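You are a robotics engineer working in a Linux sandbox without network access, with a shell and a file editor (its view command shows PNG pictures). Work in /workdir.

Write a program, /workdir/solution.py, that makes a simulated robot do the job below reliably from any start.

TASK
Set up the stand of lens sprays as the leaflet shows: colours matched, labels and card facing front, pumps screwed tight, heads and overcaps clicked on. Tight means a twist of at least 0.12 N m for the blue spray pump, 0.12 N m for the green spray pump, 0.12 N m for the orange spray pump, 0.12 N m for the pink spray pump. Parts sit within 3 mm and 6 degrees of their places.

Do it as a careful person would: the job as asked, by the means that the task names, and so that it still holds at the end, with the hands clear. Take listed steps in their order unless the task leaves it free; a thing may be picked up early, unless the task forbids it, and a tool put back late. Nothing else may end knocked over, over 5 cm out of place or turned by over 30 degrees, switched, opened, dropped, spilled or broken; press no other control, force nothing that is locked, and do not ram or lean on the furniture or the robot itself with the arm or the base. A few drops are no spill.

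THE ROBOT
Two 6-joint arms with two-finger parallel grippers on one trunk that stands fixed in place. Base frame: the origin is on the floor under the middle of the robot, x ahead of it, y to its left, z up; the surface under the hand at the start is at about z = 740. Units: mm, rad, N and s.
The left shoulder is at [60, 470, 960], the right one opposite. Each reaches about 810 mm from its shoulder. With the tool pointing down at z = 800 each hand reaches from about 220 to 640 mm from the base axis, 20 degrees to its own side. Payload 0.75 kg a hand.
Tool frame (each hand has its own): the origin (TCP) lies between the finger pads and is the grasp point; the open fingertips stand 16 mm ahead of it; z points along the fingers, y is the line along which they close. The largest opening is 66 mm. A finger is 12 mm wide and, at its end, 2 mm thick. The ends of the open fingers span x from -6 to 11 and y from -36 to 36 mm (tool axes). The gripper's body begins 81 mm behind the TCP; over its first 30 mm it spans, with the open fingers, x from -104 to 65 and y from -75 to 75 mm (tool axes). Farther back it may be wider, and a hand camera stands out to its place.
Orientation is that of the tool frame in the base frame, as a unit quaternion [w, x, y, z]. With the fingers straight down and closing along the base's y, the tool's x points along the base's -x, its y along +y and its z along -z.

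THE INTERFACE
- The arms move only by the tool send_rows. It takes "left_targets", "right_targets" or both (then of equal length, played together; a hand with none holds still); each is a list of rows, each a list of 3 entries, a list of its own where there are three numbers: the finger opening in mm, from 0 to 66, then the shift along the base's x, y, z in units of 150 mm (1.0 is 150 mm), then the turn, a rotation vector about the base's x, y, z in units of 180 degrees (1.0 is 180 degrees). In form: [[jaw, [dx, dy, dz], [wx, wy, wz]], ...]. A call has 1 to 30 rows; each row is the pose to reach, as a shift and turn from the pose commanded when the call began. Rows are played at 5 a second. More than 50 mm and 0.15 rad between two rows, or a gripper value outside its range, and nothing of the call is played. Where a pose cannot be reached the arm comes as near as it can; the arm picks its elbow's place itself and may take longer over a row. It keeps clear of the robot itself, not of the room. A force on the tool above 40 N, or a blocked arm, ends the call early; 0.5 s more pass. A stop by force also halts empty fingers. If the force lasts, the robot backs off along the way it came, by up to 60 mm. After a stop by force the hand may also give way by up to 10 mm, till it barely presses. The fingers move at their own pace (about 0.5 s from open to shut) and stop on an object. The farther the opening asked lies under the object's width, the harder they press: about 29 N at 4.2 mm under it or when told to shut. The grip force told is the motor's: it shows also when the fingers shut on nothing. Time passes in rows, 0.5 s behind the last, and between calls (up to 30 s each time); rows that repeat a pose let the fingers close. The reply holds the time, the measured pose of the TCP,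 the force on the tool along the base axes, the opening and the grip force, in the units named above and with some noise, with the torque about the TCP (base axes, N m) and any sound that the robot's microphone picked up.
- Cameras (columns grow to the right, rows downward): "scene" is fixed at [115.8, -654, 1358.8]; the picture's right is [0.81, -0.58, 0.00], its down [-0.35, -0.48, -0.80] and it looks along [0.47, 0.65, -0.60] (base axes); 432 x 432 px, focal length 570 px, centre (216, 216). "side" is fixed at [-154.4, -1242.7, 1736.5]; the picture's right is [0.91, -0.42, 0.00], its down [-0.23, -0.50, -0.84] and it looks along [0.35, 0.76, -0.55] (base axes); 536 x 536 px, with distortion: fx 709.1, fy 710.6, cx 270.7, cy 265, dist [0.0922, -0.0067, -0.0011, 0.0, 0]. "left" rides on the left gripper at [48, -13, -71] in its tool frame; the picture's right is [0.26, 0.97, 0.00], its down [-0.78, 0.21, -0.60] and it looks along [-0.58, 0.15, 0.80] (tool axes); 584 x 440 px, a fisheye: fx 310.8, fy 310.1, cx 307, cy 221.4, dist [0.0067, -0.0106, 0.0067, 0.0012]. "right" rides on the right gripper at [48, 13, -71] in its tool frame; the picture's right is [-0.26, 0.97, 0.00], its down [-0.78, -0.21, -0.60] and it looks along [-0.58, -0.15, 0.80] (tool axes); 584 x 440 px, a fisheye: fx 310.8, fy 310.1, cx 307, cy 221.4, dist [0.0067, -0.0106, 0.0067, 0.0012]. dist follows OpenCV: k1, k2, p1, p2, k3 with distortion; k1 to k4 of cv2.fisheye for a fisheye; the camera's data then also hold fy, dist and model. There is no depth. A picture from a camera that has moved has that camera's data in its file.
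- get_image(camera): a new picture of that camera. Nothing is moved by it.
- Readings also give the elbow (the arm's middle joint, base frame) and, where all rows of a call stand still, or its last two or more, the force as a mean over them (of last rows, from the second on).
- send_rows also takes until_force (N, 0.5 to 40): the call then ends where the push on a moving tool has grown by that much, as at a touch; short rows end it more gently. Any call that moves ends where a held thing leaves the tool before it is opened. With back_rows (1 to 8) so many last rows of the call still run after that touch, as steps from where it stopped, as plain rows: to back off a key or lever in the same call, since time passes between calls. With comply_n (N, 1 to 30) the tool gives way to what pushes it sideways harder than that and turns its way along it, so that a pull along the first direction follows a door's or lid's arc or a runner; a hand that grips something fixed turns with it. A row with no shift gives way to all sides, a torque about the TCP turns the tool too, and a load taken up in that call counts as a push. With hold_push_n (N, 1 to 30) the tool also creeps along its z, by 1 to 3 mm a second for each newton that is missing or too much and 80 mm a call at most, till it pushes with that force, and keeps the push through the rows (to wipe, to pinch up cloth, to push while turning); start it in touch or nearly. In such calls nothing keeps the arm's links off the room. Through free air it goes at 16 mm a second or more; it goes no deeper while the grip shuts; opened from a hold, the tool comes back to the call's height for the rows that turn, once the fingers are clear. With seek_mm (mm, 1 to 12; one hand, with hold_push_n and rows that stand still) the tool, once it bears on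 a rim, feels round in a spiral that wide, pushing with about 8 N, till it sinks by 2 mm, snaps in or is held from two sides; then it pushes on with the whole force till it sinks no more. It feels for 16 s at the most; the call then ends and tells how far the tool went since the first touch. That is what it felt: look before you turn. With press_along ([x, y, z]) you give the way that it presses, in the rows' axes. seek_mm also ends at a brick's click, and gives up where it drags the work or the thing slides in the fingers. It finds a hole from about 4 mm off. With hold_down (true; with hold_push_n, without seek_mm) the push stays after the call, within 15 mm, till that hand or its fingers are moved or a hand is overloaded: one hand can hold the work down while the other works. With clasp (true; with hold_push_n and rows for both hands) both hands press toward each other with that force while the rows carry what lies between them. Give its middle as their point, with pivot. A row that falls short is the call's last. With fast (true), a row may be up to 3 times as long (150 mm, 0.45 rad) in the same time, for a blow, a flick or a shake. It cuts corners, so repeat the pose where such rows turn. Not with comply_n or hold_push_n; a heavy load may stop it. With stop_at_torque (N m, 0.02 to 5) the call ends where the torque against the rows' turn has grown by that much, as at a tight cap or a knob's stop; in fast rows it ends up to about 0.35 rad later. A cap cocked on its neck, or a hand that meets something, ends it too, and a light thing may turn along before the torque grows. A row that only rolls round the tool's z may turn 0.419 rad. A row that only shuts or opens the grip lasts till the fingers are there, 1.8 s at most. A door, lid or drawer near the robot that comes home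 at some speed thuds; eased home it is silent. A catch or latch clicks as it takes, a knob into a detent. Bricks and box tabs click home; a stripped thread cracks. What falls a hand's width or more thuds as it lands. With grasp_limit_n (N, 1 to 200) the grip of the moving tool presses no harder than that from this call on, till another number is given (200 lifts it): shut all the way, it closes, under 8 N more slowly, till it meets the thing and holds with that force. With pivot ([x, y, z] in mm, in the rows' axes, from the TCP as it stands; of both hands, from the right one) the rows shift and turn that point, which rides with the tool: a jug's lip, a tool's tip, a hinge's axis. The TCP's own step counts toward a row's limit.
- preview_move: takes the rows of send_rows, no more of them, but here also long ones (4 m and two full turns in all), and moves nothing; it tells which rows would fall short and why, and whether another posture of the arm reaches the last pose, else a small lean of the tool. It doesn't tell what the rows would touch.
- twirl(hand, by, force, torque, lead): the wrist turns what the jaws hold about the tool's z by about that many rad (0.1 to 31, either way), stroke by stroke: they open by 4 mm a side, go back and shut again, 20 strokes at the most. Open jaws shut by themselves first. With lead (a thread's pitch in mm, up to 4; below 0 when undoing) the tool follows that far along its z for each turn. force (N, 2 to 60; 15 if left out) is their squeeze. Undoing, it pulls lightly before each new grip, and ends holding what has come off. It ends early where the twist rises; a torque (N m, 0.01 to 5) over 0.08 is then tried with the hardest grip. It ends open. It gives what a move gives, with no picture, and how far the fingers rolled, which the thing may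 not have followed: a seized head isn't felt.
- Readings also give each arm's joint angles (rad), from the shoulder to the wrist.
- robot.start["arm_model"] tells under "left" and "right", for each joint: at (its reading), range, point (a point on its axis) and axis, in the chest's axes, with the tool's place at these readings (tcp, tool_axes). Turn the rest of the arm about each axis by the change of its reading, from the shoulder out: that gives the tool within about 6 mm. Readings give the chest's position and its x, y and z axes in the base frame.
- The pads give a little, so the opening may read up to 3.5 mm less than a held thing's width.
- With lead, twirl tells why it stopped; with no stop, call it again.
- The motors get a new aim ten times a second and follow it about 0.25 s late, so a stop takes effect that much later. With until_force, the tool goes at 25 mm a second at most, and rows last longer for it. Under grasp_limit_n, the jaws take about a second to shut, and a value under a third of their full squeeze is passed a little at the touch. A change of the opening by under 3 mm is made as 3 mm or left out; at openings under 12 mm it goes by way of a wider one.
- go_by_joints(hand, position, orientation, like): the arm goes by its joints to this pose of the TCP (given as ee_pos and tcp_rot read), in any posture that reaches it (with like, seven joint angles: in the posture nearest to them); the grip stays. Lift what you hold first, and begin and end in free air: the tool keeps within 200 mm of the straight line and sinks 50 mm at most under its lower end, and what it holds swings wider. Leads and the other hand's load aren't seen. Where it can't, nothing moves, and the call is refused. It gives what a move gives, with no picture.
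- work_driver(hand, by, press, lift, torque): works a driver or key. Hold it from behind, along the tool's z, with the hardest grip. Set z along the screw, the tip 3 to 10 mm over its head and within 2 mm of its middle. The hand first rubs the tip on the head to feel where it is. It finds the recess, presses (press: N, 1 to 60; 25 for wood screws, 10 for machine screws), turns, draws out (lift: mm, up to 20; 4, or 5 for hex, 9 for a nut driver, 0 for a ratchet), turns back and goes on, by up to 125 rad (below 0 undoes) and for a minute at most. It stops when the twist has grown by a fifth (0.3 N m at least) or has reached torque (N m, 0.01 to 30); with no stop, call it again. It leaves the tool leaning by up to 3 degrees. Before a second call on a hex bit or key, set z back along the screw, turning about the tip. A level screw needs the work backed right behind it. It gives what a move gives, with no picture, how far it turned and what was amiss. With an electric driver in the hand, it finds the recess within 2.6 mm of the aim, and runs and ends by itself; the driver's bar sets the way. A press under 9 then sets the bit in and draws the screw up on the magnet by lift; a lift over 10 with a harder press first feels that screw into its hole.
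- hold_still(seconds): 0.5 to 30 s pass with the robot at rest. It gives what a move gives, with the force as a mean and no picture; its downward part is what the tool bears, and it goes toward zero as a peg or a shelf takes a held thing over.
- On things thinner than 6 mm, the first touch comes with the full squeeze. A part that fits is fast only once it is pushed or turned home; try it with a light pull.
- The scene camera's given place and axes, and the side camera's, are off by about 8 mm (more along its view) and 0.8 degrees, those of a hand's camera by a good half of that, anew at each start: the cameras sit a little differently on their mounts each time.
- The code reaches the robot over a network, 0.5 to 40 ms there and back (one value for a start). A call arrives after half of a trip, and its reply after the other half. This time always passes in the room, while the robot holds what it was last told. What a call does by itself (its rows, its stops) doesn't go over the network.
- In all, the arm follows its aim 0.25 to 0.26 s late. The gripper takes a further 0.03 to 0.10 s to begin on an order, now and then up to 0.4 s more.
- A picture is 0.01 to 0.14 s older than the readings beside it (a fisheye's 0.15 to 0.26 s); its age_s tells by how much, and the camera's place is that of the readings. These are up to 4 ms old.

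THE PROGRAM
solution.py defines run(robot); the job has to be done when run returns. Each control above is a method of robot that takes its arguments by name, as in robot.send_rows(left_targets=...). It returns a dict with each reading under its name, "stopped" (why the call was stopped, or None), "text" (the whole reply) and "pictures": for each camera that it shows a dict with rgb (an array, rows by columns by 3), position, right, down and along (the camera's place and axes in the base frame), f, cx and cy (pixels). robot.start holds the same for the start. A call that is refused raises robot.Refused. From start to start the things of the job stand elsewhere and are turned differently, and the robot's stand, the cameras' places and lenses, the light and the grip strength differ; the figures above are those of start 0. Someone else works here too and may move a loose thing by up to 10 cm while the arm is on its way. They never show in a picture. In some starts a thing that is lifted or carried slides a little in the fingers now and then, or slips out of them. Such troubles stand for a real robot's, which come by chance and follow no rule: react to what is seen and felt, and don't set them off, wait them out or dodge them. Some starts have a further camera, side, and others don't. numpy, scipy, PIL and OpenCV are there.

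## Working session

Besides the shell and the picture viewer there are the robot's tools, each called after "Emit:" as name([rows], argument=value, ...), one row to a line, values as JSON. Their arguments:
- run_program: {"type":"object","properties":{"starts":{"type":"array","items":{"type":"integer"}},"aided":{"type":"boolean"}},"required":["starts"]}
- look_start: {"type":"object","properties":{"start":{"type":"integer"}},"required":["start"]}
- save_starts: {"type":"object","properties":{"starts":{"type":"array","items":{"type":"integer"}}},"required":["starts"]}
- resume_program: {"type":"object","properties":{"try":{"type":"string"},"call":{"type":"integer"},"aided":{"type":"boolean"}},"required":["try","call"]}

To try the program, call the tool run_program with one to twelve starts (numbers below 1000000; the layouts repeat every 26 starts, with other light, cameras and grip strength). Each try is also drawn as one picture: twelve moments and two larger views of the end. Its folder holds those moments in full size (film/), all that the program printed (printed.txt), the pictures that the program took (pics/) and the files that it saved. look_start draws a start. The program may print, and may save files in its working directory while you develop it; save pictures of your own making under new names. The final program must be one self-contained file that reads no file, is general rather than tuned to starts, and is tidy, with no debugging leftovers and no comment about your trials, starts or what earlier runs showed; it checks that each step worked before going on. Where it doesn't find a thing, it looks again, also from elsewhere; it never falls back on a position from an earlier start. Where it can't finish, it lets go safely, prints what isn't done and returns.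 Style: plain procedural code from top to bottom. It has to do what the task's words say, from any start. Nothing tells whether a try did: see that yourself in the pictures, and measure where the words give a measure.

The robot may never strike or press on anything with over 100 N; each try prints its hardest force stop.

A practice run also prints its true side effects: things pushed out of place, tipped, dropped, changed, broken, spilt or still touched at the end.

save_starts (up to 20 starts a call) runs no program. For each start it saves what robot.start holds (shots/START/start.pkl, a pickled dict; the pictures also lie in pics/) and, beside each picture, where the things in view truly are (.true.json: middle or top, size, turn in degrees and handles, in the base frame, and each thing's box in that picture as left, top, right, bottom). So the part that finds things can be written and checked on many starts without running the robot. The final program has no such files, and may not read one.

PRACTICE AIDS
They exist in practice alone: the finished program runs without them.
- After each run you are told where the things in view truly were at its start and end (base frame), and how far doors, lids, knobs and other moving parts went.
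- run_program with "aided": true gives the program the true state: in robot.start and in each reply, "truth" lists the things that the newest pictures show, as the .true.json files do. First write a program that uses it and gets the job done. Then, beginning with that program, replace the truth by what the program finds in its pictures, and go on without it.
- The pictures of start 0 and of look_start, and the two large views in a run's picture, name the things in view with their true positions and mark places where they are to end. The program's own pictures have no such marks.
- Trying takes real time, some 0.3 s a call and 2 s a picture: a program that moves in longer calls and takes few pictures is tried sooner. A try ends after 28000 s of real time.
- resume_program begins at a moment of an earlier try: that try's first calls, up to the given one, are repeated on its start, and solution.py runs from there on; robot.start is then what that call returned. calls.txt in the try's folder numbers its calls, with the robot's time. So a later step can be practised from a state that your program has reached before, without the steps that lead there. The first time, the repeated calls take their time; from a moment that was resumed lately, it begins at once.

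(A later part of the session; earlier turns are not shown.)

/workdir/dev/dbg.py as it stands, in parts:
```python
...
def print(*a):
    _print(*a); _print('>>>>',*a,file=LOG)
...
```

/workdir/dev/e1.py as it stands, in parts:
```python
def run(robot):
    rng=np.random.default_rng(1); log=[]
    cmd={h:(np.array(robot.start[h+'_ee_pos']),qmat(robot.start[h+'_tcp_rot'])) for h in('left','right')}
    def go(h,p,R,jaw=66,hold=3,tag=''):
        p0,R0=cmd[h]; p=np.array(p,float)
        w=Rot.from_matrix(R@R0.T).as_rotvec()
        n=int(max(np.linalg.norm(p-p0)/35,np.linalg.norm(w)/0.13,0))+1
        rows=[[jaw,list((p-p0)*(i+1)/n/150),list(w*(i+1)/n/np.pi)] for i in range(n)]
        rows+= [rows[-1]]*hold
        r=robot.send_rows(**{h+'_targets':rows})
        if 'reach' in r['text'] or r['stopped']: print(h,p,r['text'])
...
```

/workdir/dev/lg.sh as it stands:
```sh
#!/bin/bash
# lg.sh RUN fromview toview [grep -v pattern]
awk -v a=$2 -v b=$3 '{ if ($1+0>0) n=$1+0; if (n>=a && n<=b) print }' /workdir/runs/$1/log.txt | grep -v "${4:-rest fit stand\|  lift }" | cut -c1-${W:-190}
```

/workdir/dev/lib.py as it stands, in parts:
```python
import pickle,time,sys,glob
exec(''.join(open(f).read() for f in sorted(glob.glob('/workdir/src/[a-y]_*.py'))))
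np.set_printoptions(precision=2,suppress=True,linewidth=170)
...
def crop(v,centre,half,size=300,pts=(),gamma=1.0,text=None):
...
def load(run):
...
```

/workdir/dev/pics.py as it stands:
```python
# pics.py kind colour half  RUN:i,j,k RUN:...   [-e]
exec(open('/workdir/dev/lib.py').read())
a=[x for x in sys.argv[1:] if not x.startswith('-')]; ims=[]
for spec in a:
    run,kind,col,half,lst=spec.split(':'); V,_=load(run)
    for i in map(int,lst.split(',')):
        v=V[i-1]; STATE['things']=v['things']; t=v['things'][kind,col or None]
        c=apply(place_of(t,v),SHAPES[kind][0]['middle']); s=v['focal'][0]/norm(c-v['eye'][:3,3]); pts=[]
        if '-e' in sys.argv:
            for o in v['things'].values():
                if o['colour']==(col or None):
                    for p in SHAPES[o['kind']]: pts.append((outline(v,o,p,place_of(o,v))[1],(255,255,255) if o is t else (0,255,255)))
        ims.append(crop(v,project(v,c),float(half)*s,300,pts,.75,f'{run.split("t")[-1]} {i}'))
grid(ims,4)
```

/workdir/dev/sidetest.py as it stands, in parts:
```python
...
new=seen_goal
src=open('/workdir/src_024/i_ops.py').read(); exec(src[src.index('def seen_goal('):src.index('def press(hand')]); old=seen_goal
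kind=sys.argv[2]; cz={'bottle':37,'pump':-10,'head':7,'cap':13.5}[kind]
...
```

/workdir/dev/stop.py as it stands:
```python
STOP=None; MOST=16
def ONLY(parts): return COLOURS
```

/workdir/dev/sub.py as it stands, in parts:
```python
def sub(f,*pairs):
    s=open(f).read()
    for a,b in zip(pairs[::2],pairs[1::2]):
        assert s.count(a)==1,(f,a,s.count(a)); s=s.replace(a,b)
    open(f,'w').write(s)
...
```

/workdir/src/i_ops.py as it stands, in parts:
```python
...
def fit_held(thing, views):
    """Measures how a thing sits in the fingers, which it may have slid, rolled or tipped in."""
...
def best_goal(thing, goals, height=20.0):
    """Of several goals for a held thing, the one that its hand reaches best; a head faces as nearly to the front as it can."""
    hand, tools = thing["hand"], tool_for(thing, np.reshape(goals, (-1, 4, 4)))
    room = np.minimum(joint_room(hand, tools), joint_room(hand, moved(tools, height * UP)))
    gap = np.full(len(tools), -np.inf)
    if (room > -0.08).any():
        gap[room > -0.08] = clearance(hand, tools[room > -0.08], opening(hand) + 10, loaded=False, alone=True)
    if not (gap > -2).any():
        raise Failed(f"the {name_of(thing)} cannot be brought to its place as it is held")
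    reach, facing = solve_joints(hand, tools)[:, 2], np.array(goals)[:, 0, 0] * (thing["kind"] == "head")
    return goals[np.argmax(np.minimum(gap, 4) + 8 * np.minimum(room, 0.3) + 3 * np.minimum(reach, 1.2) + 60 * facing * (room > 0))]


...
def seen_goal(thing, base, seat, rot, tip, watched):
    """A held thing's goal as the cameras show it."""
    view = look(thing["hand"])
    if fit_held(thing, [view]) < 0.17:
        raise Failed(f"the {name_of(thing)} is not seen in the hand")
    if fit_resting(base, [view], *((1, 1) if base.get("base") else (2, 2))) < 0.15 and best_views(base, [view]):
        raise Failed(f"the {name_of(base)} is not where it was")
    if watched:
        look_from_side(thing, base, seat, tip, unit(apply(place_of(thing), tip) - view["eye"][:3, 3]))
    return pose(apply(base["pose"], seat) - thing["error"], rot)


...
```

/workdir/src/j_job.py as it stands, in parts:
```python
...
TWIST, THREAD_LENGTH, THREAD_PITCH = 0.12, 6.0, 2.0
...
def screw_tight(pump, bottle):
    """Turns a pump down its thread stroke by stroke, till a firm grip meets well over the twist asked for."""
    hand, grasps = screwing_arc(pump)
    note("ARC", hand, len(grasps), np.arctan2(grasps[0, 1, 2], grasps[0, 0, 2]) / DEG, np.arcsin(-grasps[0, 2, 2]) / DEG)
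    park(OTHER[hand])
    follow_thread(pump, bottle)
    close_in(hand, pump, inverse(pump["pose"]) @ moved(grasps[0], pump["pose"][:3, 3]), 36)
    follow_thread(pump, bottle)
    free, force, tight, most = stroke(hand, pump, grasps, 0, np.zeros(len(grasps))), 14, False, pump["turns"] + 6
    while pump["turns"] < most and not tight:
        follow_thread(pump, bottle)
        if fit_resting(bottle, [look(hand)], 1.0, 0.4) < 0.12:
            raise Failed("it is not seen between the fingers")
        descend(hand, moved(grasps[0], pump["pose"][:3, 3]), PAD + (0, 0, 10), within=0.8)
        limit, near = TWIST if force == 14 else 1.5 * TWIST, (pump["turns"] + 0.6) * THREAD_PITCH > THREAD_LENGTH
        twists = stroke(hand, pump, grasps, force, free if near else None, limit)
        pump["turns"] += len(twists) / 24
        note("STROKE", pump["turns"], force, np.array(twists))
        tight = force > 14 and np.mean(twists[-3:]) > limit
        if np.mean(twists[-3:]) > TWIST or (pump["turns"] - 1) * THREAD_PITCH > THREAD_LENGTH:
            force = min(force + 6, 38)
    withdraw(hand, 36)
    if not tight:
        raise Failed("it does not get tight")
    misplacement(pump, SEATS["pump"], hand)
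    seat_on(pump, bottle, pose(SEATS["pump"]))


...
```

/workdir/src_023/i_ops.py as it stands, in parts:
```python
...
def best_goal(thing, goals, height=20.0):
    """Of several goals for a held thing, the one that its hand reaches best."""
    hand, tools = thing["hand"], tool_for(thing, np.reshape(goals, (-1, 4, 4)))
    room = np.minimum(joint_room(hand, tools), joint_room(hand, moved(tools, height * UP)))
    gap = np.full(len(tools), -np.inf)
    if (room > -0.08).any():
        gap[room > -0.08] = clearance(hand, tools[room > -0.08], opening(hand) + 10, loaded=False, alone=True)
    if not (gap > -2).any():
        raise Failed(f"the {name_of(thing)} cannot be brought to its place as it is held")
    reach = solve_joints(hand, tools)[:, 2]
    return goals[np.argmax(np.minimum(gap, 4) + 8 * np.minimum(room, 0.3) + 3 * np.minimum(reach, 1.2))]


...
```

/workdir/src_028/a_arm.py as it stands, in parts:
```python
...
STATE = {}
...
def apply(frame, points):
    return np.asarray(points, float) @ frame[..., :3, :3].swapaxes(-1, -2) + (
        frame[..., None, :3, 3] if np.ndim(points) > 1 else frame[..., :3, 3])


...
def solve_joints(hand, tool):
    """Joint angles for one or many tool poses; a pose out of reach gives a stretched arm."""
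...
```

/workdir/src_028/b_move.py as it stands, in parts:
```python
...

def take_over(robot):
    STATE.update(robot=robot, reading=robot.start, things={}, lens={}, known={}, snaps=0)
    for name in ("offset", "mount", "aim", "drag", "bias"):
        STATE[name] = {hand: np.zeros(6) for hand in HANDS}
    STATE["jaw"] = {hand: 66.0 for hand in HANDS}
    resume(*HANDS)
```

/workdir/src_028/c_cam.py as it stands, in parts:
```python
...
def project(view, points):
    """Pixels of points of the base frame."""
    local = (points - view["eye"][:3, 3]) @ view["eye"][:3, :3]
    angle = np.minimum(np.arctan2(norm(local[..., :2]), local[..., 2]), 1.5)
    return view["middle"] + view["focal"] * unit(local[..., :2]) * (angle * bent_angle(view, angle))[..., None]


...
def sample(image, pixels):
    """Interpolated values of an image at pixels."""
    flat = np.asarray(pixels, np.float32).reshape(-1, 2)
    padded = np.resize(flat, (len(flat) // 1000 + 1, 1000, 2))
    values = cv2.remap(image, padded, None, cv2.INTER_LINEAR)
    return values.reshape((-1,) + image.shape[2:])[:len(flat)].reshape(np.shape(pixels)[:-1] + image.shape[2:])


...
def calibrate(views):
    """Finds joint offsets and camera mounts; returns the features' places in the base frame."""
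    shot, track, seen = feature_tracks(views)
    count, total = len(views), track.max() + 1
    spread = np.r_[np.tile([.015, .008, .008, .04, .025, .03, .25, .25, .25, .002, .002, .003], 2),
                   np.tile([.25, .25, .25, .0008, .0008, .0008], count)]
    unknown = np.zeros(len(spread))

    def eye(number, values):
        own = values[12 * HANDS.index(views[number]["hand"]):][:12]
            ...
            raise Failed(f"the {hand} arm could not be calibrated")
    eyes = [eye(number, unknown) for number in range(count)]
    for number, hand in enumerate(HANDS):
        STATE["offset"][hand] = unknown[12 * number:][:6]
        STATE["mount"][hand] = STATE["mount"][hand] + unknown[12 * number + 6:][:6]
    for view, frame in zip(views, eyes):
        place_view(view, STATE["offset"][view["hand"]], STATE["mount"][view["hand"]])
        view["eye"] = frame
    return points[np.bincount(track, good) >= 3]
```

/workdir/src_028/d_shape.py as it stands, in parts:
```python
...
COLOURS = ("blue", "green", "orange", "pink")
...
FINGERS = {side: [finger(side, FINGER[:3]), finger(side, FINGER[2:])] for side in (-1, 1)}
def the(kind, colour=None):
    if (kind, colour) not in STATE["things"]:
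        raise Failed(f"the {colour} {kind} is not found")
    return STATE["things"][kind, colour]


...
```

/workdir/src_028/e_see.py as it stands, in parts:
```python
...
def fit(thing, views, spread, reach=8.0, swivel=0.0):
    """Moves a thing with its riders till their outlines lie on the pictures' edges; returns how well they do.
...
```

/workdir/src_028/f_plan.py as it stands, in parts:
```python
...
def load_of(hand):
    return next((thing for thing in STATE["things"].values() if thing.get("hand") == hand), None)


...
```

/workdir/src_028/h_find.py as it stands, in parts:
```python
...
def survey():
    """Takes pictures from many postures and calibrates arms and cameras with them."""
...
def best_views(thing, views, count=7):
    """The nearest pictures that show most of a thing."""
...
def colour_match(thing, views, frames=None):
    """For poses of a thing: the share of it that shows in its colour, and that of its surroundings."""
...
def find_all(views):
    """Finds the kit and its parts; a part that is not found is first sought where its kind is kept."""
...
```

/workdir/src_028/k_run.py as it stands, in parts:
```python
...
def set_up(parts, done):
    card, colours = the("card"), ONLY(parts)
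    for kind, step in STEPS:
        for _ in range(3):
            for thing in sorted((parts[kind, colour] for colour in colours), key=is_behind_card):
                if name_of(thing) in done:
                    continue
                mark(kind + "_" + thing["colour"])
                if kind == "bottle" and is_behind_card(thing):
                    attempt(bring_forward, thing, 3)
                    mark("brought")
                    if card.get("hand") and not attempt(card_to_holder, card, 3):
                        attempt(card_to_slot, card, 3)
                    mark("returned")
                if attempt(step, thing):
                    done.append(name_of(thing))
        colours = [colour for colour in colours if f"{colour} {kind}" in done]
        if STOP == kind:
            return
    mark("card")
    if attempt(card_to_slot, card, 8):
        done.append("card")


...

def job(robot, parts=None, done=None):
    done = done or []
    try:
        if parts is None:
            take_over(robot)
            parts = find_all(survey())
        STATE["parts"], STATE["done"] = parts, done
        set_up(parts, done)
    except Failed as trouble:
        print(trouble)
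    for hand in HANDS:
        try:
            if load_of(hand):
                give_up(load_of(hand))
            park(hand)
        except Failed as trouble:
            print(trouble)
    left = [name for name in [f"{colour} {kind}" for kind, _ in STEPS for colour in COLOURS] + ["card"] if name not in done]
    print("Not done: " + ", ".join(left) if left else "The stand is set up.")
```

```bash
cd /workdir && awk "/MARK held_blue_head/{f=1} f&&/ TOP /{exit} f" runs/029_start146/log.txt | grep -v "rest fit\|lift\|desc" | cut -c1-130 | head -40; grep -B22 -A8 "blue pump: it does not sit" runs/029_start150/log.txt | grep -v "lift\|rest fit\|desc" | cut -c1-150;  grep -B8 -A3 "cannot be brought" runs/029_start136/log.txt | grep -v "lift\|rest fit\|desc" | cut -c1-150; grep "RESULT green head\|RESULT green cap" runs/029_start141/log.txt
```

```text
 220 MARK held_blue_head 1298
 221 held fit blue head [0.26 0.25 0.18 0.18 0.16 0.17 0.15 0.13 0.12 0.17 0.19] [0.16 0.05 0.14] [ 0.32 -0.48  0.67]
 222 WATCHED True
 223 held fit blue head [0.25 0.25 0.2  0.18 0.26 0.2  0.16 0.16 0.24 0.24 0.23] [ 0.5  0.1 -0.5] [-0.33  0.52 -0.26]
 224   side 0.53 [-1.22  0.82  2.03] angle 64.91 error [-1.86 -0.38  1.6 ]
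 225 held fit blue head [0.22 0.21 0.22 0.2  0.23 0.23 0.18 0.16 0.21 0.2  0.24] [ 0.09  0.1  -0.23] [0.05 0.42 0.2 ]
 226   side 0.53 [-1.38 -0.5   1.31] angle 62.11 error [-1.36 -0.27  1.09]
 226   MISS blue head [1.01 1.07] 10.24 [ 0.65  0.78 -0.15]
 227 held fit blue head [0.16 0.15 0.18 0.14 0.2  0.18 0.19 0.12 0.11 0.18 0.16] [ 0.42 -0.01 -0.11] [-0.03  0.23  0.14]
>>>> blue head: the blue head is not seen in the hand
 227 TROUBLE click_on 1327
 228 ALONG [0.42 0.17] [-1.27  0.04 12.49]
 151   side 0.47 [-2.9   0.98  0.61] angle 75.43 error [-2.72 -0.4   1.22]
 151   DOWN blue pump [ 0.49 -1.   12.18] [-2.4, 2.3, 12.4]
 151     RUB 7 12.2 0.9,-1.7,11.9 1.0,-1.7,11.9 0.7,-1.4,11.7 -0.0,-0.7,11.3 -0.3,-0.7,11.2 -0.5,-0.8,11.1 -0.5,-0.9,11.1 -0.2,-1.0,10.3 [-0.4, -2.5, 
 152 held fit blue pump [0.19 0.19 0.2  0.32 0.15 0.15 0.15] [-1.79  0.01 -1.46] [-0.17  0.77  0.13]
 153   side 0.18 [-4.09 -0.31  1.24] angle 74.6 error [-2.72 -0.4   1.22]
 153   DOWN blue pump [ 1.4  -1.07  2.91] [-1.8, -0.9, 24.5]
 155 RESULT blue pump [ 4.83 -2.08  1.99] -0.15 [0.14 0.25]
>>>> blue pump: it does not sit on the neck
 155 TROUBLE fit_pump 640
 157 MARK screw_blue 644
 157 ARC left 9 30.0 65.0
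 297 held fit blue head [0.35 0.34 0.22 0.26 0.17 0.31 0.15 0.3 ] [ 0.   -0.34  0.16] [-1.44 -1.44 -1.32]
 297 MARK held_blue_head 1949
 298 held fit blue head [0.18 0.2  0.49 0.23 0.53 0.28 0.23 0.29] [0.25 0.06 0.26] [-17.04   0.77 -18.  ]
>>>> blue head: the blue head cannot be brought to its place as it is held
 298 TROUBLE click_on 1953
 299 MARK held_blue_head 1956
 314 RESULT green head [-0.53 -0.04  0.7 ] -1.3 [0.64 0.09]
 377 RESULT green cap [ 0.82 -0.09 -0.7 ] 0.17 [0.51 0.47]
 382 RESULT green cap [-0.32  0.07  0.38] 0.39 [0.54 0.46]
```

```bash
cd /workdir && python3 dev/pics.py 029_start146:head:blue:30:220,221,223,225,227,226 && python3 - <<'EOF'
exec(open('/workdir/dev/lib.py').read())
V,_=load('029_start141')
for i in list(range(305,318))+[370,377,382]:
    v=V[i-1]; print(i,[(x['name'][:2]+x['name'][-4:],x['centre'],x['tilt'],x['foot_top_z']) for x in v['truth'] or [] if x['name'] in('green spray head','green spray pump')])
EOF
W=150 dev/lg.sh 029_start141 308 314 "rest fit\|lift\|desc"
```

```text
305 [('grpump', [459.0, 102.0, 811.0], 0, [771.0, 851.0]), ('grhead', [428.0, 103.0, 881.0], 2, [874.0, 888.0])]
306 [('grpump', [459.0, 102.0, 811.0], 0, [771.0, 851.0]), ('grhead', [455.0, 102.0, 876.0], 2, [869.0, 883.0])]
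307 [('grpump', [459.0, 102.0, 811.0], 0, [771.0, 851.0]), ('grhead', [455.0, 102.0, 876.0], 2, [869.0, 883.0])]
308 [('grpump', [459.0, 102.0, 811.0], 0, [771.0, 851.0]), ('grhead', [455.0, 102.0, 876.0], 2, [869.0, 883.0])]
309 [('grpump', [459.0, 102.0, 811.0], 0, [771.0, 851.0]), ('grhead', [459.0, 102.0, 861.0], 2, [853.0, 868.0])]
310 [('grpump', [459.0, 102.0, 811.0], 0, [771.0, 851.0]), ('grhead', [459.0, 102.0, 861.0], 2, [853.0, 868.0])]
311 [('grpump', [460.0, 101.0, 811.0], 1, [771.0, 851.0]), ('grhead', [460.0, 101.0, 855.0], 2, [848.0, 862.0])]
312 [('grpump', [460.0, 101.0, 811.0], 1, [771.0, 851.0]), ('grhead', [460.0, 101.0, 855.0], 2, [848.0, 862.0])]
313 [('grpump', [459.0, 102.0, 811.0], 0, [771.0, 851.0]), ('grhead', [459.0, 102.0, 852.0], 3, [844.0, 859.0])]
314 [('grpump', [459.0, 102.0, 811.0], 0, [771.0, 851.0]), ('grhead', [459.0, 102.0, 852.0], 3, [844.0, 859.0])]
315 [('grpump', [459.0, 102.0, 811.0], 0, [771.0, 851.0]), ('grhead', [459.0, 102.0, 852.0], 3, [844.0, 859.0])]
316 [('grpump', [459.0, 102.0, 811.0], 0, [771.0, 851.0]), ('grhead', [459.0, 102.0, 852.0], 3, [844.0, 859.0])]
317 [('grpump', [459.0, 102.0, 811.0], 0, [771.0, 851.0]), ('grhead', [459.0, 102.0, 852.0], 3, [844.0, 859.0])]
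370 [('grpump', [459.0, 102.0, 811.0], 0, [771.0, 851.0]), ('grhead', [459.0, 102.0, 852.0], 0, [845.0, 859.0])]
377 [('grpump', [459.0, 102.0, 811.0], 0, [771.0, 851.0]), ('grhead', [459.0, 102.0, 852.0], 0, [845.0, 859.0])]
382 [('grpump', [459.0, 102.0, 811.0], 0, [771.0, 851.0]), ('grhead', [459.0, 102.0, 852.0], 0, [845.0, 859.0])]
 308   side 0.54 [-2.    0.53  1.84] angle 71.98 error [-2.13 -0.43  1.72]
 309 held fit green head [0.53] [-0.25  0.27 -0.41] [-0.39 -0.15 -0.07]
 310   side 0.43 [-2.15 -0.52  1.35] angle 69.17 error [-1.93 -0.37  1.49]
 310   MISS green head [0.27 0.83] 9.32 [0.87 0.39 0.67]
 311 held fit green head [0.48 0.48] [ 0.33 -0.02  0.11] [-0.4   0.27 -0.1 ]
 312   side 0.4 [-1.24 -0.36  1.19] angle 68.26 error [-1.26 -0.23  1.  ]
 312   DOWN green head [0.7  0.11 3.58] [-2.9, 2.7, 10.0]
 312   SAID heard: snap
 312    press [-0.34  0.3  -3.19] [-4.12, 4.98, 10.86]
 314 RESULT green head [-0.53 -0.04  0.7 ] -1.3 [0.64 0.09]
 314 SNAPPED 1
 314 MARK head_orange 1690
 314 PLAN orange head ([('right', (10.0), [([14.0, 55.0], '', 1.0), ([17.0, 55.0], '', 0.5)])], 0)
```

View /tmp/m.png

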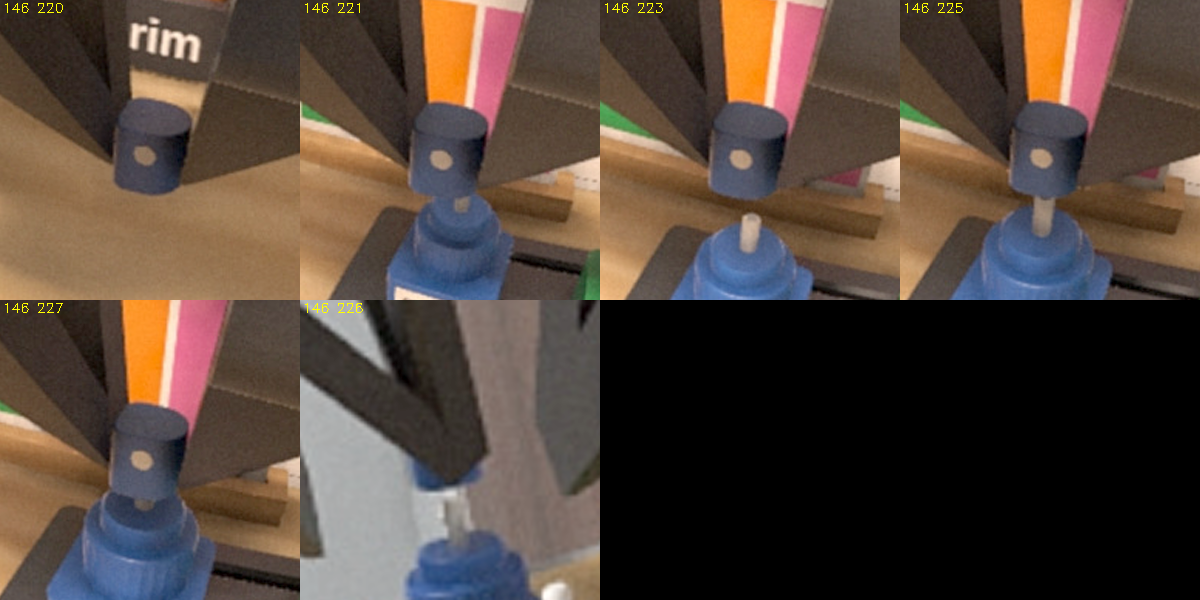

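```bash
cd /workdir && ls runs/029_start144/film | tail -5; python3 -c "
from PIL import Image
im=Image.open('runs/029_start144/film.png'); print(im.size); w,h=im.size
im.crop((0,h-w//2-10,w,h)).save('/tmp/f.png')"; cat dev/findtest.py
```

```text
07_1292s.png
08_1761s.png
09_2170s.png
10_2809s.png
11_2964s.png
(1280, 1000)
exec(open('/workdir/dev/lib.py').read())
for run in sys.argv[1:]:
    V,tr=load(run); V=V[:22]; T=from_truth(tr); t0=time.time()
    find_kit(V); th=STATE['things']
    print('==',run,th['stand',None]['pose'][:3,3]-T['stand',None]['pose'][:3,3],flush=True)
    info={}
    for kind in ('pump','bottle','cap','head'):
        for c in COLOURS:
            find(dict(kind=kind,colour=c),V); info[kind,c]=STATE['dbg']
    for k,d in info.items():
        t=th.get(k)
        if not t: print('  MISSING',k,d,k in T and middle_of(T[k]).round()); continue
        STATE['dbg']=(9,0); doubt=orient(t,V); od=STATE['dbg']
        fit(t,best_views(t,V),[2,2,1.5,0,0,0.1*has_heading(t)],4)
        e=middle_of(t)-middle_of(T[k]) if k in T else np.zeros(3)
        ax=2 if k[0] in('cap','pump') or not is_upright(t) else 0
        a=np.arccos(np.clip(t['pose'][:3,ax]@T[k]['pose'][:3,ax],-1,1))/DEG if k in T else 0
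        if norm(e)>13 or (a>6 and doubt is None) or d[0][1]<.28 or d[0][2]<.66: print('  ',*k,e,round(a),'DOUBT' if doubt is not None else '',np.array(od),d[0])
    
```

View /tmp/f.png

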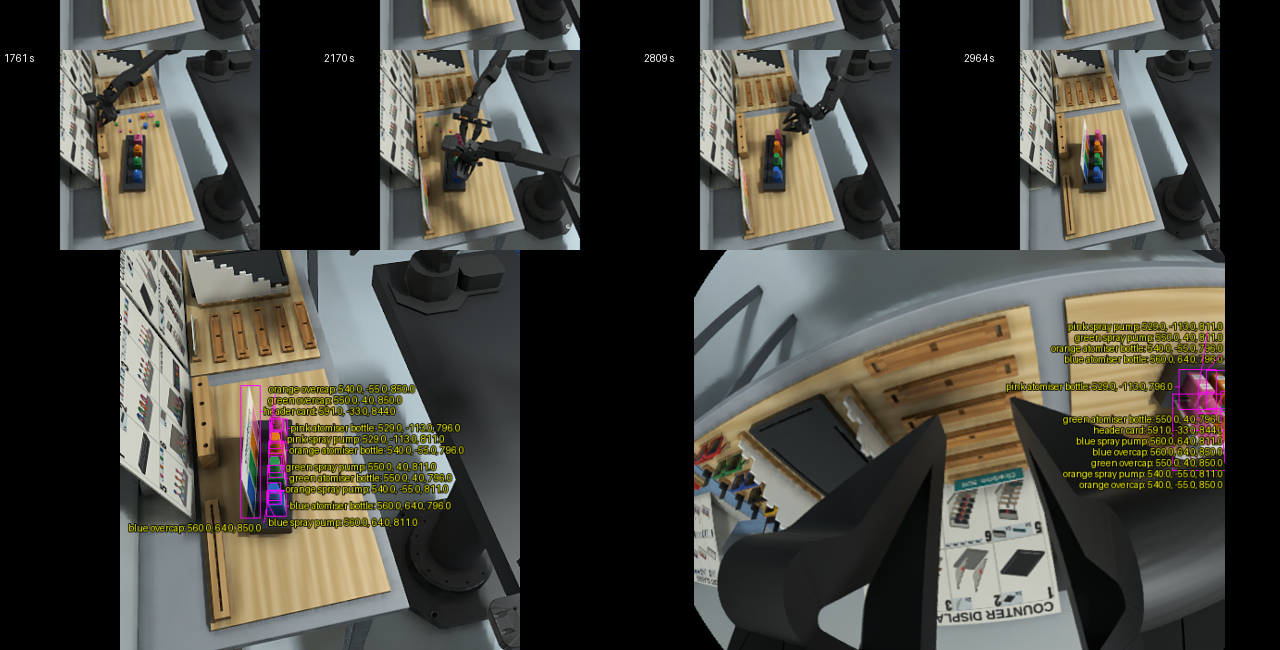

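```bash
cd /workdir && cat > /tmp/wb.py <<'EOF'
exec(open('/workdir/dev/lib.py').read())
for d in sorted(glob.glob('/workdir/runs/02[89]_*')):
    run=d.split('/')[-1]
    if run.endswith('113'): continue
    V,_=load(run); o=[]
    for h,own in (('left',V[:11]),('right',V[11:22])):
        v=dict(own[0]); v['rgb']=own[0]['rgb']; tool,jaw=v['hands'][h]
        pts=np.array([FINGERS[s][0]['middle']+(0,s*jaw/2,dz) for s in(-1,1) for dz in (-12,-8,-4,0,4)])
        px=project(v,apply(tool,pts))
        c=np.mean([sample(cv2.blur(w['rgb'],(9,9)),px) for w in own],(0,1))
        g=np.mean([w['rgb'][60:380,120:480].mean((0,1)) for w in own],0)
        o.append('%s f %3.0f %.2f %.2f  g %3.0f %.2f %.2f'%(h[0],c[1],c[0]/c[1],c[2]/c[1],g[1],g[0]/g[1],g[2]/g[1]))
    print(run[-3:],' | '.join(o))
EOF
python3 /tmp/wb.py
```

```text
104 l f  59 1.06 0.94  g 135 1.10 0.87 | r f  76 1.06 0.88  g 146 1.09 0.83
106 l f  45 1.17 0.88  g 109 1.19 0.83 | r f  44 1.11 0.87  g 101 1.14 0.82
108 l f  64 1.15 0.88  g 131 1.17 0.82 | r f  54 1.04 0.91  g 121 1.09 0.83
109 l f  51 1.03 0.94  g 111 1.07 0.88 | r f  43 1.09 0.90  g 101 1.12 0.85
112 l f  47 1.09 0.93  g 123 1.12 0.87 | r f  68 1.07 0.91  g 128 1.11 0.85
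116 l f  56 0.93 1.00  g 128 0.95 0.96 | r f  67 1.03 0.90  g 129 1.08 0.85
119 l f  48 1.14 0.86  g 138 1.11 0.83 | r f  65 1.19 0.82  g 123 1.19 0.78
122 l f  53 1.06 0.92  g 113 1.09 0.87 | r f  54 1.08 0.88  g 111 1.12 0.83
123 l f  65 1.11 0.85  g 129 1.12 0.81 | r f  71 1.10 0.84  g 134 1.13 0.78
125 l f  49 1.10 0.93  g 108 1.11 0.89 | r f  59 1.07 0.87  g 112 1.11 0.83
127 l f  65 1.02 0.97  g 142 1.04 0.92 | r f  54 1.08 0.91  g 122 1.12 0.85
131 l f  67 0.99 0.97  g 150 1.03 0.89 | r f  51 1.07 0.85  g 123 1.10 0.81
133 l f  55 1.03 0.96  g 114 1.06 0.90 | r f  61 1.09 0.90  g 129 1.11 0.85
136 l f  57 1.21 0.86  g 133 1.18 0.83 | r f  72 1.13 0.85  g 140 1.14 0.81
137 l f  66 1.06 0.90  g 130 1.10 0.82 | r f  69 1.09 0.84  g 128 1.12 0.79
139 l f  59 1.03 0.92  g 112 1.08 0.84 | r f  54 1.07 0.90  g 105 1.12 0.84
140 l f  57 0.99 0.95  g 114 1.03 0.88 | r f  62 1.07 0.88  g 120 1.11 0.83
141 l f  59 1.07 0.91  g 118 1.12 0.82 | r f  77 1.01 0.92  g 120 1.05 0.87
143 l f  67 1.08 0.92  g 119 1.15 0.83 | r f  43 1.03 0.92  g 108 1.09 0.84
144 l f  40 1.08 0.93  g  91 1.09 0.87 | r f  49 1.04 0.91  g 112 1.09 0.85
146 l f  73 1.20 0.86  g 125 1.24 0.78 | r f  48 1.10 0.91  g 124 1.14 0.84
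150 l f  57 1.05 0.91  g 123 1.10 0.83 | r f  63 1.09 0.86  g 118 1.12 0.82
152 l f  54 1.08 0.92  g 122 1.12 0.83 | r f  65 1.09 0.88  g 128 1.13 0.83
```

```bash
cd /workdir && cat > /tmp/wb2.py <<'EOF'
exec(open('/workdir/dev/lib.py').read())
import copy
def note(*a): pass
for run in sys.argv[1:]:
    V,_=load(run); cast={}
    for h,own in (('left',V[:11]),('right',V[11:22])):
        v=dict(own[0]); v['rgb']=own[0]['rgb']; tool,jaw=v['hands'][h]
        pts=np.array([FINGERS[s][0]['middle']+(0,s*jaw/2,dz) for s in(-1,1) for dz in (-12,-8,-4,0,4)])
        c=np.mean([sample(w['rgb'],project(v,apply(tool,pts))) for w in own],(0,1)); cast[h]=c/c[1]
    for target in (None,(1.07,1,.9),(1.03,1,.95),(1,1,1)):
        def bal(v):
            w=dict(v); w['rgb']=v['rgb'] if target is None else np.clip(v['rgb']*(target/cast[v['hand']]),0,255).astype(np.uint8); return w
        S=[bal(v) for v in V[:22]]; T=V[22]['things']; o={c:[] for c in COLOURS}; hq={c:[] for c in COLOURS}
        for k in T:
            if k[1]:
                STATE['things']=copy.deepcopy(T); t=STATE['things'][k]; seen=best_views(t,S,5)
                if seen: o[k[1]].append([fit(t,seen,[1,1,1,0,0,.02],3),*colour_match(t,seen)[:,0]])
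        STATE['things']=copy.deepcopy(T); st=STATE['things']['stand',None]; sq=fit(st,best_views(st,S,5),[1,1,1,0,0,.01],3)
        for i in range(24,len(V)-1,3):
            STATE['things']=copy.deepcopy(V[i+1]['things']); t=load_of(V[i]['hand'])
            if t and t['colour'] and V[i]['things'][t['kind'],t['colour']].get('hand'): hq[t['colour']].append(fit(t,[bal(V[i])],[1.5,.4,1.5,.02,.05,.02],4))
        print(run[-3:],str(target).ljust(16),'%.2f'%sq,' | '.join('%.2f %.2f %.2f h %.2f %.2f'%(*np.mean(o[c],0),np.mean(hq[c]),np.min(hq[c])) for c in COLOURS),flush=True)
EOF
(python3 /tmp/wb2.py 029_start146 029_start136 028_start116 > /tmp/a.txt &  python3 /tmp/wb2.py 028_start119 028_start106 029_start144 > /tmp/b.txt; wait); cat /tmp/a.txt /tmp/b.txt
```

```text
146 None             0.73 0.60 0.83 0.27 h 0.43 0.21 | 0.61 0.86 0.34 h 0.55 0.45 | 0.57 0.90 0.36 h 0.54 0.42 | 0.53 0.91 0.38 h 0.54 0.42
146 (1.07, 1, 0.9)   0.74 0.61 0.85 0.28 h 0.51 0.33 | 0.62 0.89 0.34 h 0.56 0.47 | 0.57 0.87 0.35 h 0.54 0.42 | 0.53 0.90 0.38 h 0.53 0.41
146 (1.03, 1, 0.95)  0.75 0.63 0.88 0.30 h 0.58 0.44 | 0.63 0.89 0.35 h 0.58 0.47 | 0.56 0.83 0.33 h 0.54 0.42 | 0.53 0.90 0.38 h 0.54 0.41
146 (1, 1, 1)        0.76 0.64 0.90 0.31 h 0.62 0.53 | 0.63 0.90 0.35 h 0.59 0.47 | 0.54 0.78 0.31 h 0.53 0.42 | 0.53 0.88 0.38 h 0.53 0.41
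136 None             0.64 0.62 0.79 0.33 h 0.51 0.33 | 0.64 0.88 0.31 h 0.52 0.41 | 0.55 0.78 0.30 h 0.47 0.39 | 0.52 0.85 0.31 h 0.51 0.41
136 (1.07, 1, 0.9)   0.68 0.64 0.85 0.35 h 0.58 0.40 | 0.65 0.90 0.32 h 0.53 0.40 | 0.53 0.69 0.27 h 0.48 0.42 | 0.52 0.80 0.30 h 0.51 0.43
136 (1.03, 1, 0.95)  0.70 0.66 0.88 0.37 h 0.62 0.44 | 0.65 0.91 0.33 h 0.54 0.41 | 0.51 0.61 0.24 h 0.49 0.44 | 0.51 0.76 0.29 h 0.52 0.42
136 (1, 1, 1)        0.72 0.66 0.89 0.38 h 0.65 0.46 | 0.65 0.91 0.33 h 0.55 0.42 | 0.50 0.54 0.22 h 0.49 0.43 | 0.48 0.66 0.27 h 0.53 0.40
116 None             0.74 0.63 0.87 0.34 h 0.50 0.30 | 0.67 0.90 0.36 h 0.50 0.42 | 0.50 0.79 0.29 h 0.47 0.35 | 0.50 0.86 0.34 h 0.44 0.31
116 (1.07, 1, 0.9)   0.72 0.61 0.85 0.33 h 0.47 0.29 | 0.67 0.89 0.35 h 0.49 0.42 | 0.53 0.84 0.32 h 0.47 0.36 | 0.51 0.90 0.35 h 0.44 0.31
116 (1.03, 1, 0.95)  0.74 0.63 0.87 0.34 h 0.52 0.31 | 0.68 0.89 0.35 h 0.50 0.42 | 0.50 0.78 0.29 h 0.48 0.36 | 0.51 0.90 0.35 h 0.45 0.32
116 (1, 1, 1)        0.75 0.63 0.89 0.35 h 0.56 0.34 | 0.68 0.90 0.35 h 0.51 0.42 | 0.48 0.71 0.27 h 0.49 0.35 | 0.51 0.89 0.34 h 0.45 0.33
119 None             0.65 0.62 0.79 0.29 h 0.43 0.34 | 0.66 0.88 0.31 h 0.52 0.38 | 0.56 0.85 0.35 h 0.46 0.36 | 0.56 0.90 0.37 h 0.48 0.32
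119 (1.07, 1, 0.9)   0.70 0.67 0.87 0.32 h 0.48 0.37 | 0.67 0.91 0.33 h 0.57 0.41 | 0.51 0.72 0.31 h 0.51 0.41 | 0.56 0.89 0.37 h 0.52 0.30
119 (1.03, 1, 0.95)  0.71 0.68 0.90 0.32 h 0.52 0.41 | 0.67 0.92 0.34 h 0.58 0.43 | 0.49 0.62 0.28 h 0.51 0.41 | 0.55 0.85 0.36 h 0.53 0.30
119 (1, 1, 1)        0.72 0.68 0.92 0.33 h 0.55 0.42 | 0.67 0.92 0.34 h 0.59 0.42 | 0.47 0.53 0.25 h 0.52 0.39 | 0.51 0.74 0.33 h 0.53 0.31
106 None             0.72 0.60 0.82 0.33 h 0.42 0.28 | 0.63 0.91 0.33 h 0.50 0.38 | 0.60 0.92 0.33 h 0.46 0.31 | 0.51 0.91 0.40 h 0.47 0.29
106 (1.07, 1, 0.9)   0.73 0.61 0.84 0.34 h 0.46 0.34 | 0.64 0.92 0.34 h 0.52 0.38 | 0.60 0.91 0.32 h 0.47 0.29 | 0.52 0.91 0.40 h 0.47 0.30
106 (1.03, 1, 0.95)  0.75 0.62 0.87 0.35 h 0.50 0.41 | 0.64 0.92 0.35 h 0.54 0.39 | 0.60 0.89 0.31 h 0.47 0.28 | 0.53 0.92 0.40 h 0.48 0.32
106 (1, 1, 1)        0.75 0.62 0.88 0.35 h 0.53 0.42 | 0.64 0.92 0.35 h 0.55 0.40 | 0.58 0.86 0.30 h 0.47 0.27 | 0.53 0.92 0.40 h 0.48 0.32
144 None             0.73 0.67 0.86 0.33 h 0.51 0.40 | 0.65 0.91 0.33 h 0.52 0.40 | 0.59 0.89 0.29 h 0.47 0.38 | 0.57 0.94 0.33 h 0.57 0.42
144 (1.07, 1, 0.9)   0.73 0.67 0.85 0.33 h 0.51 0.40 | 0.65 0.91 0.33 h 0.52 0.40 | 0.59 0.90 0.29 h 0.47 0.40 | 0.56 0.94 0.33 h 0.57 0.43
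144 (1.03, 1, 0.95)  0.73 0.68 0.88 0.34 h 0.53 0.41 | 0.66 0.92 0.34 h 0.53 0.39 | 0.59 0.87 0.28 h 0.46 0.37 | 0.57 0.94 0.33 h 0.58 0.44
144 (1, 1, 1)        0.72 0.68 0.90 0.36 h 0.54 0.41 | 0.66 0.92 0.34 h 0.54 0.39 | 0.57 0.84 0.27 h 0.46 0.37 | 0.57 0.94 0.32 h 0.58 0.43
```

```bash
cd /workdir && cat > /tmp/wb3.py <<'EOF'
exec(open('/workdir/dev/lib.py').read())
import copy
def note(*a): pass
for d in sorted(glob.glob('/workdir/runs/02[689]_*'))[int(sys.argv[1])::2]:
    run=d.split('/')[-1]
    if len(open(d+'/log.txt').read())<3000: continue
    V,_=load(run); cast={}
    for h,own in (('left',V[:11]),('right',V[11:22])):
        v=dict(own[0]); v['rgb']=own[0]['rgb']; tool,jaw=v['hands'][h]
        pts=np.array([FINGERS[s][0]['middle']+(0,s*jaw/2,dz) for s in(-1,1) for dz in (-12,-8,-4,0,4)])
        c=np.mean([sample(w['rgb'],project(v,apply(tool,pts))) for w in own],(0,1))
        g=np.mean([w['rgb'] for w in own],(0,1,2)); cast[h]=c/c[1],g/g[1]
    out=[]
    for gain in (lambda f,g:1,lambda f,g:(1.06,1,.91)/f,lambda f,g:(1.07,1,.88)/g):
        def bal(v):
            w=dict(v); w['rgb']=np.clip(v['rgb']*gain(*cast[v['hand']]),0,255).astype(np.uint8); return w
        S=[bal(v) for v in V[:22]]; T=V[22]['things']; o={c:[] for c in COLOURS}; hq=[1]
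        for k in T:
            if k[1]:
                STATE['things']=T; t=STATE['things'][k]; seen=best_views(t,S,5)
                if len(seen)>2: o[k[1]].append(colour_match(t,seen)[0,0])
        for i in range(24,len(V)-1,2):
            STATE['things']=copy.deepcopy(V[i+1]['things']); t=load_of(V[i]['hand'])
            if t and t['colour']=='blue' and V[i]['things'][t['kind'],t['colour']].get('hand'): hq.append(fit(t,[bal(V[i])],[1.5,.4,1.5,.02,.05,.02],4))
        out.append(' '.join('%.2f'%np.min(o[c]) for c in COLOURS)+' h%.2f'%min(hq))
    print(run[-3:],cast['left'][1][::2],cast['right'][1][::2],' | '.join(out),flush=True)
EOF
(python3 /tmp/wb3.py 0 > /tmp/a.txt 2>&1 &  python3 /tmp/wb3.py 1 > /tmp/b.txt 2>&1; wait); cat /tmp/a.txt /tmp/b.txt
```

```text
100 [1.05 0.92] [1.1  0.87] 0.87 0.74 0.80 0.88 h0.41 | 0.86 0.75 0.81 0.86 h0.42 | 0.86 0.77 0.80 0.87 h0.44
t67 [1.04 0.92] [1.08 0.87] 0.77 0.87 0.81 0.90 h0.39 | 0.80 0.88 0.80 0.89 h0.37 | 0.79 0.88 0.81 0.90 h0.37
t81 [1.06 0.9 ] [1.09 0.87] 0.80 0.89 0.82 0.91 h0.26 | 0.81 0.89 0.80 0.91 h0.26 | 0.81 0.89 0.81 0.90 h0.26
t85 [1.13 0.8 ] [1.11 0.81] 0.71 0.80 0.84 0.79 h0.17 | 0.74 0.85 0.81 0.83 h0.15 | 0.74 0.85 0.81 0.82 h0.14
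t91 [1.11 0.88] [1.11 0.88] 0.80 0.85 0.82 0.89 h0.34 | 0.79 0.87 0.84 0.87 h0.32 | 0.81 0.88 0.81 0.86 h0.38
t94 [1.11 0.87] [1.09 0.84] 0.73 0.87 0.81 0.85 h0.44 | 0.73 0.87 0.80 0.85 h0.44 | 0.75 0.87 0.79 0.85 h0.44
104 [1.07 0.89] [1.07 0.86] 0.75 0.90 0.66 0.84 h0.36 | 0.77 0.91 0.62 0.85 h0.34 | 0.75 0.90 0.65 0.85 h0.36
108 [1.15 0.84] [1.07 0.86] 0.78 0.87 0.77 0.88 h0.29 | 0.81 0.87 0.72 0.88 h0.39 | 0.83 0.87 0.71 0.88 h0.42
112 [1.1  0.88] [1.1  0.86] 0.87 0.89 0.86 0.90 h0.39 | 0.87 0.89 0.86 0.88 h0.40 | 0.87 0.89 0.83 0.88 h0.40
116 [0.94 0.97] [1.05 0.88] 0.81 0.83 0.76 0.79 h0.49 | 0.80 0.82 0.79 0.88 h0.47 | 0.80 0.83 0.77 0.87 h0.49
122 [1.08 0.89] [1.09 0.86] 0.80 0.84 0.82 0.85 h0.39 | 0.83 0.85 0.80 0.87 h0.41 | 0.82 0.85 0.81 0.86 h0.40
125 [1.11 0.88] [1.09 0.85] 0.77 0.88 0.81 0.90 h0.31 | 0.77 0.89 0.80 0.89 h0.34 | 0.78 0.89 0.80 0.89 h0.34
131 [1.03 0.9 ] [1.08 0.83] 0.77 0.82 0.82 0.79 h0.39 | 0.80 0.84 0.79 0.81 h0.33 | 0.80 0.84 0.80 0.81 h0.41
136 [1.17 0.85] [1.12 0.84] 0.68 0.84 0.68 0.74 h0.33 | 0.77 0.86 0.55 0.66 h0.44 | 0.75 0.85 0.59 0.69 h0.41
139 [1.07 0.86] [1.1  0.86] 0.80 0.85 0.82 0.84 h0.28 | 0.80 0.85 0.82 0.83 h0.28 | 0.82 0.85 0.81 0.84 h0.32
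141 [1.1  0.84] [1.04 0.88] 0.85 0.89 0.86 0.88 h0.32 | 0.83 0.87 0.87 0.89 h0.33 | 0.85 0.88 0.86 0.89 h0.35
144 [1.07 0.89] [1.06 0.88] 0.75 0.88 0.84 0.92 h0.35 | 0.73 0.87 0.85 0.92 h0.35 | 0.75 0.88 0.84 0.92 h0.35
150 [1.07 0.85] [1.09 0.85] 0.70 0.86 0.83 0.82 h0.26 | 0.72 0.88 0.84 0.84 h0.26 | 0.72 0.87 0.82 0.83 h0.33
102 [1.06 0.92] [1.02 0.93] 0.81 0.89 0.79 0.87 h0.39 | 0.77 0.88 0.83 0.89 h0.39 | 0.77 0.88 0.82 0.88 h0.39
t79 [1.1  0.86] [1.09 0.86] 0.86 0.90 0.82 0.91 h0.37 | 0.89 0.90 0.81 0.91 h0.40 | 0.88 0.90 0.82 0.91 h0.39
t84 [1.09 0.89] [1.05 0.89] 0.79 0.88 0.76 0.87 h0.34 | 0.79 0.88 0.76 0.87 h0.34 | 0.77 0.88 0.78 0.88 h0.33
t89 [1.1  0.85] [1.1  0.85] 0.82 0.88 0.84 0.90 h0.54 | 0.83 0.88 0.84 0.90 h0.53 | 0.85 0.89 0.82 0.89 h0.56
t92 [1.06 0.88] [1.03 0.88] 0.76 0.89 0.81 0.88 h0.38 | 0.75 0.86 0.83 0.89 h0.38 | 0.74 0.87 0.83 0.89 h0.38
t95 [1.07 0.9 ] [1.09 0.85] 0.74 0.77 0.72 0.86 h0.23 | 0.74 0.77 0.69 0.83 h0.23 | 0.75 0.79 0.65 0.84 h0.23
106 [1.18 0.84] [1.13 0.83] 0.79 0.89 0.87 0.88 h0.28 | 0.82 0.90 0.85 0.89 h0.32 | 0.83 0.90 0.84 0.90 h0.32
109 [1.07 0.89] [1.1  0.87] 0.80 0.83 0.74 0.86 h0.32 | 0.81 0.86 0.76 0.84 h0.32 | 0.81 0.85 0.75 0.84 h0.33
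119 [1.1  0.85] [1.16 0.81] 0.72 0.81 0.74 0.86 h0.36 | 0.83 0.89 0.61 0.82 h0.42 | 0.81 0.88 0.68 0.86 h0.40
123 [1.11 0.83] [1.11 0.8 ] 0.66 0.82 0.81 0.83 h0.35 | 0.68 0.84 0.70 0.83 h0.36 | 0.69 0.84 0.69 0.85 h0.36
127 [1.04 0.93] [1.1  0.87] 0.78 0.89 0.80 0.84 h0.28 | 0.78 0.90 0.79 0.84 h0.28 | 0.79 0.90 0.79 0.83 h0.30
133 [1.05 0.91] [1.1  0.87] 0.77 0.87 0.75 0.92 h0.32 | 0.78 0.87 0.71 0.90 h0.25 | 0.78 0.87 0.70 0.90 h0.32
137 [1.08 0.85] [1.1  0.81] 0.70 0.86 0.81 0.88 h0.30 | 0.77 0.87 0.77 0.87 h0.33 | 0.77 0.87 0.76 0.87 h0.33
140 [1.02 0.89] [1.09 0.85] 0.77 0.88 0.87 0.87 h0.22 | 0.80 0.88 0.88 0.88 h0.24 | 0.80 0.88 0.87 0.88 h0.25
143 [1.13 0.85] [1.08 0.86] 0.84 0.89 0.81 0.88 h0.37 | 0.83 0.89 0.82 0.88 h0.32 | 0.86 0.90 0.79 0.89 h0.45
146 [1.22 0.8 ] [1.12 0.86] 0.78 0.81 0.88 0.86 h0.15 | 0.83 0.86 0.82 0.85 h0.35 | 0.85 0.85 0.80 0.86 h0.38
152 [1.11 0.85] [1.12 0.84] 0.86 0.84 0.43 0.93 h0.31 | 0.87 0.87 0.42 0.92 h0.38 | 0.87 0.88 0.41 0.92 h0.39
```

```bash
cd /workdir/src && cat > /tmp/ed.py <<'EOF'
exec(open('/workdir/dev/sub.py').read())
sub('i_ops.py','''    if fit_held(thing, [view]) < 0.17:''','''    if fit_held(thing, [view]) < 0.13:''',
'''    reach, facing = solve_joints(hand, tools)[:, 2], np.array(goals)[:, 0, 0] * (thing["kind"] == "head")
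''','''    reach = solve_joints(hand, tools)[:, 2]
    facing = np.array(goals)[:, :3, 0] @ the("stand")["pose"][:3, 0] * (thing["kind"] == "head")
''')
sub('j_job.py','''            force = min(force + 6, 38)
''','''            force = min(force + 6, 38 if (pump["turns"] - 0.2) * THREAD_PITCH > THREAD_LENGTH else 20)
''')
sub('c_cam.py','''    """Finds joint offsets and camera mounts; returns the features' places in the base frame."""''','''    """Finds joint offsets and camera mounts, and with them the places from which the pictures were taken."""''',
'''    return points[np.bincount(track, good) >= 3]
''','')
EOF
python3 /tmp/ed.py; cd ..; cat > dev/final.py <<'EOF'
# builds the tidy program from src/ : python3 dev/final.py OUT
import ast,glob,re,sys
s=''.join(open(f).read() for f in sorted(glob.glob('/workdir/src/[a-y]_*.py')))
drop=set()
for n in ast.walk(ast.parse(s)):
    if isinstance(n,(ast.Expr,ast.Assign)):
        t=ast.get_source_segment(s,n) if n.end_lineno-n.lineno<3 else ''
        if re.match(r'note\(|mark\(|trace = |trace\.append|STATE\["dbg"\] = |b = thing\["pose"\]$|STATE\["parts"\]',t): drop|=set(range(n.lineno,n.end_lineno+1))
s=''.join(l for i,l in enumerate(s.splitlines(True),1) if i not in drop)
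for a,b in [('ONLY(parts)','COLOURS'),('        if STOP == kind:\n            return\n',''),
  ('def job(robot, parts=None, done=None):\n    done = done or []\n','def run(robot):\n    done = []\n'),
  ('''        if parts is None:
            take_over(robot)
            parts = find_all(survey())
        set_up(parts, done)
''','''        take_over(robot)
        set_up(find_all(survey()), done)
''')]:
    assert s.count(a)==1,a
    s=s.replace(a,b)
s=re.sub(r'\n{4,}','\n\n\n',s)
s=re.sub(r'(?<!\n)\n\n?(# -{20})',r'\n\n\n\1',s)
open(sys.argv[1],'w').write(s.rstrip('\n')+'\n')
EOF
python3 dev/final.py /tmp/final.py && python3 dev/names.py /tmp/final.py; wc /tmp/final.py; grep -n "dbg\|note(\|trace\|STOP\b" /tmp/final.py; awk 'length>140' /tmp/final.py | wc -l;  awk 'length>120' /tmp/final.py | wc -l; grep -n "print(" /tmp/final.py
```

```text
unused {'total'} in colour_match
unused globals ['run']
  2323  15063 115835 /tmp/final.py
2
55
1612:        print(trouble)
1890:            print(f"{name_of(thing)}: {trouble}")
1896:                print(f"while freeing the hands: {trouble}")
2314:        print(trouble)
2321:            print(trouble)
2323:    print("Not done: " + ", ".join(left) if left else "The stand is set up.")
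```

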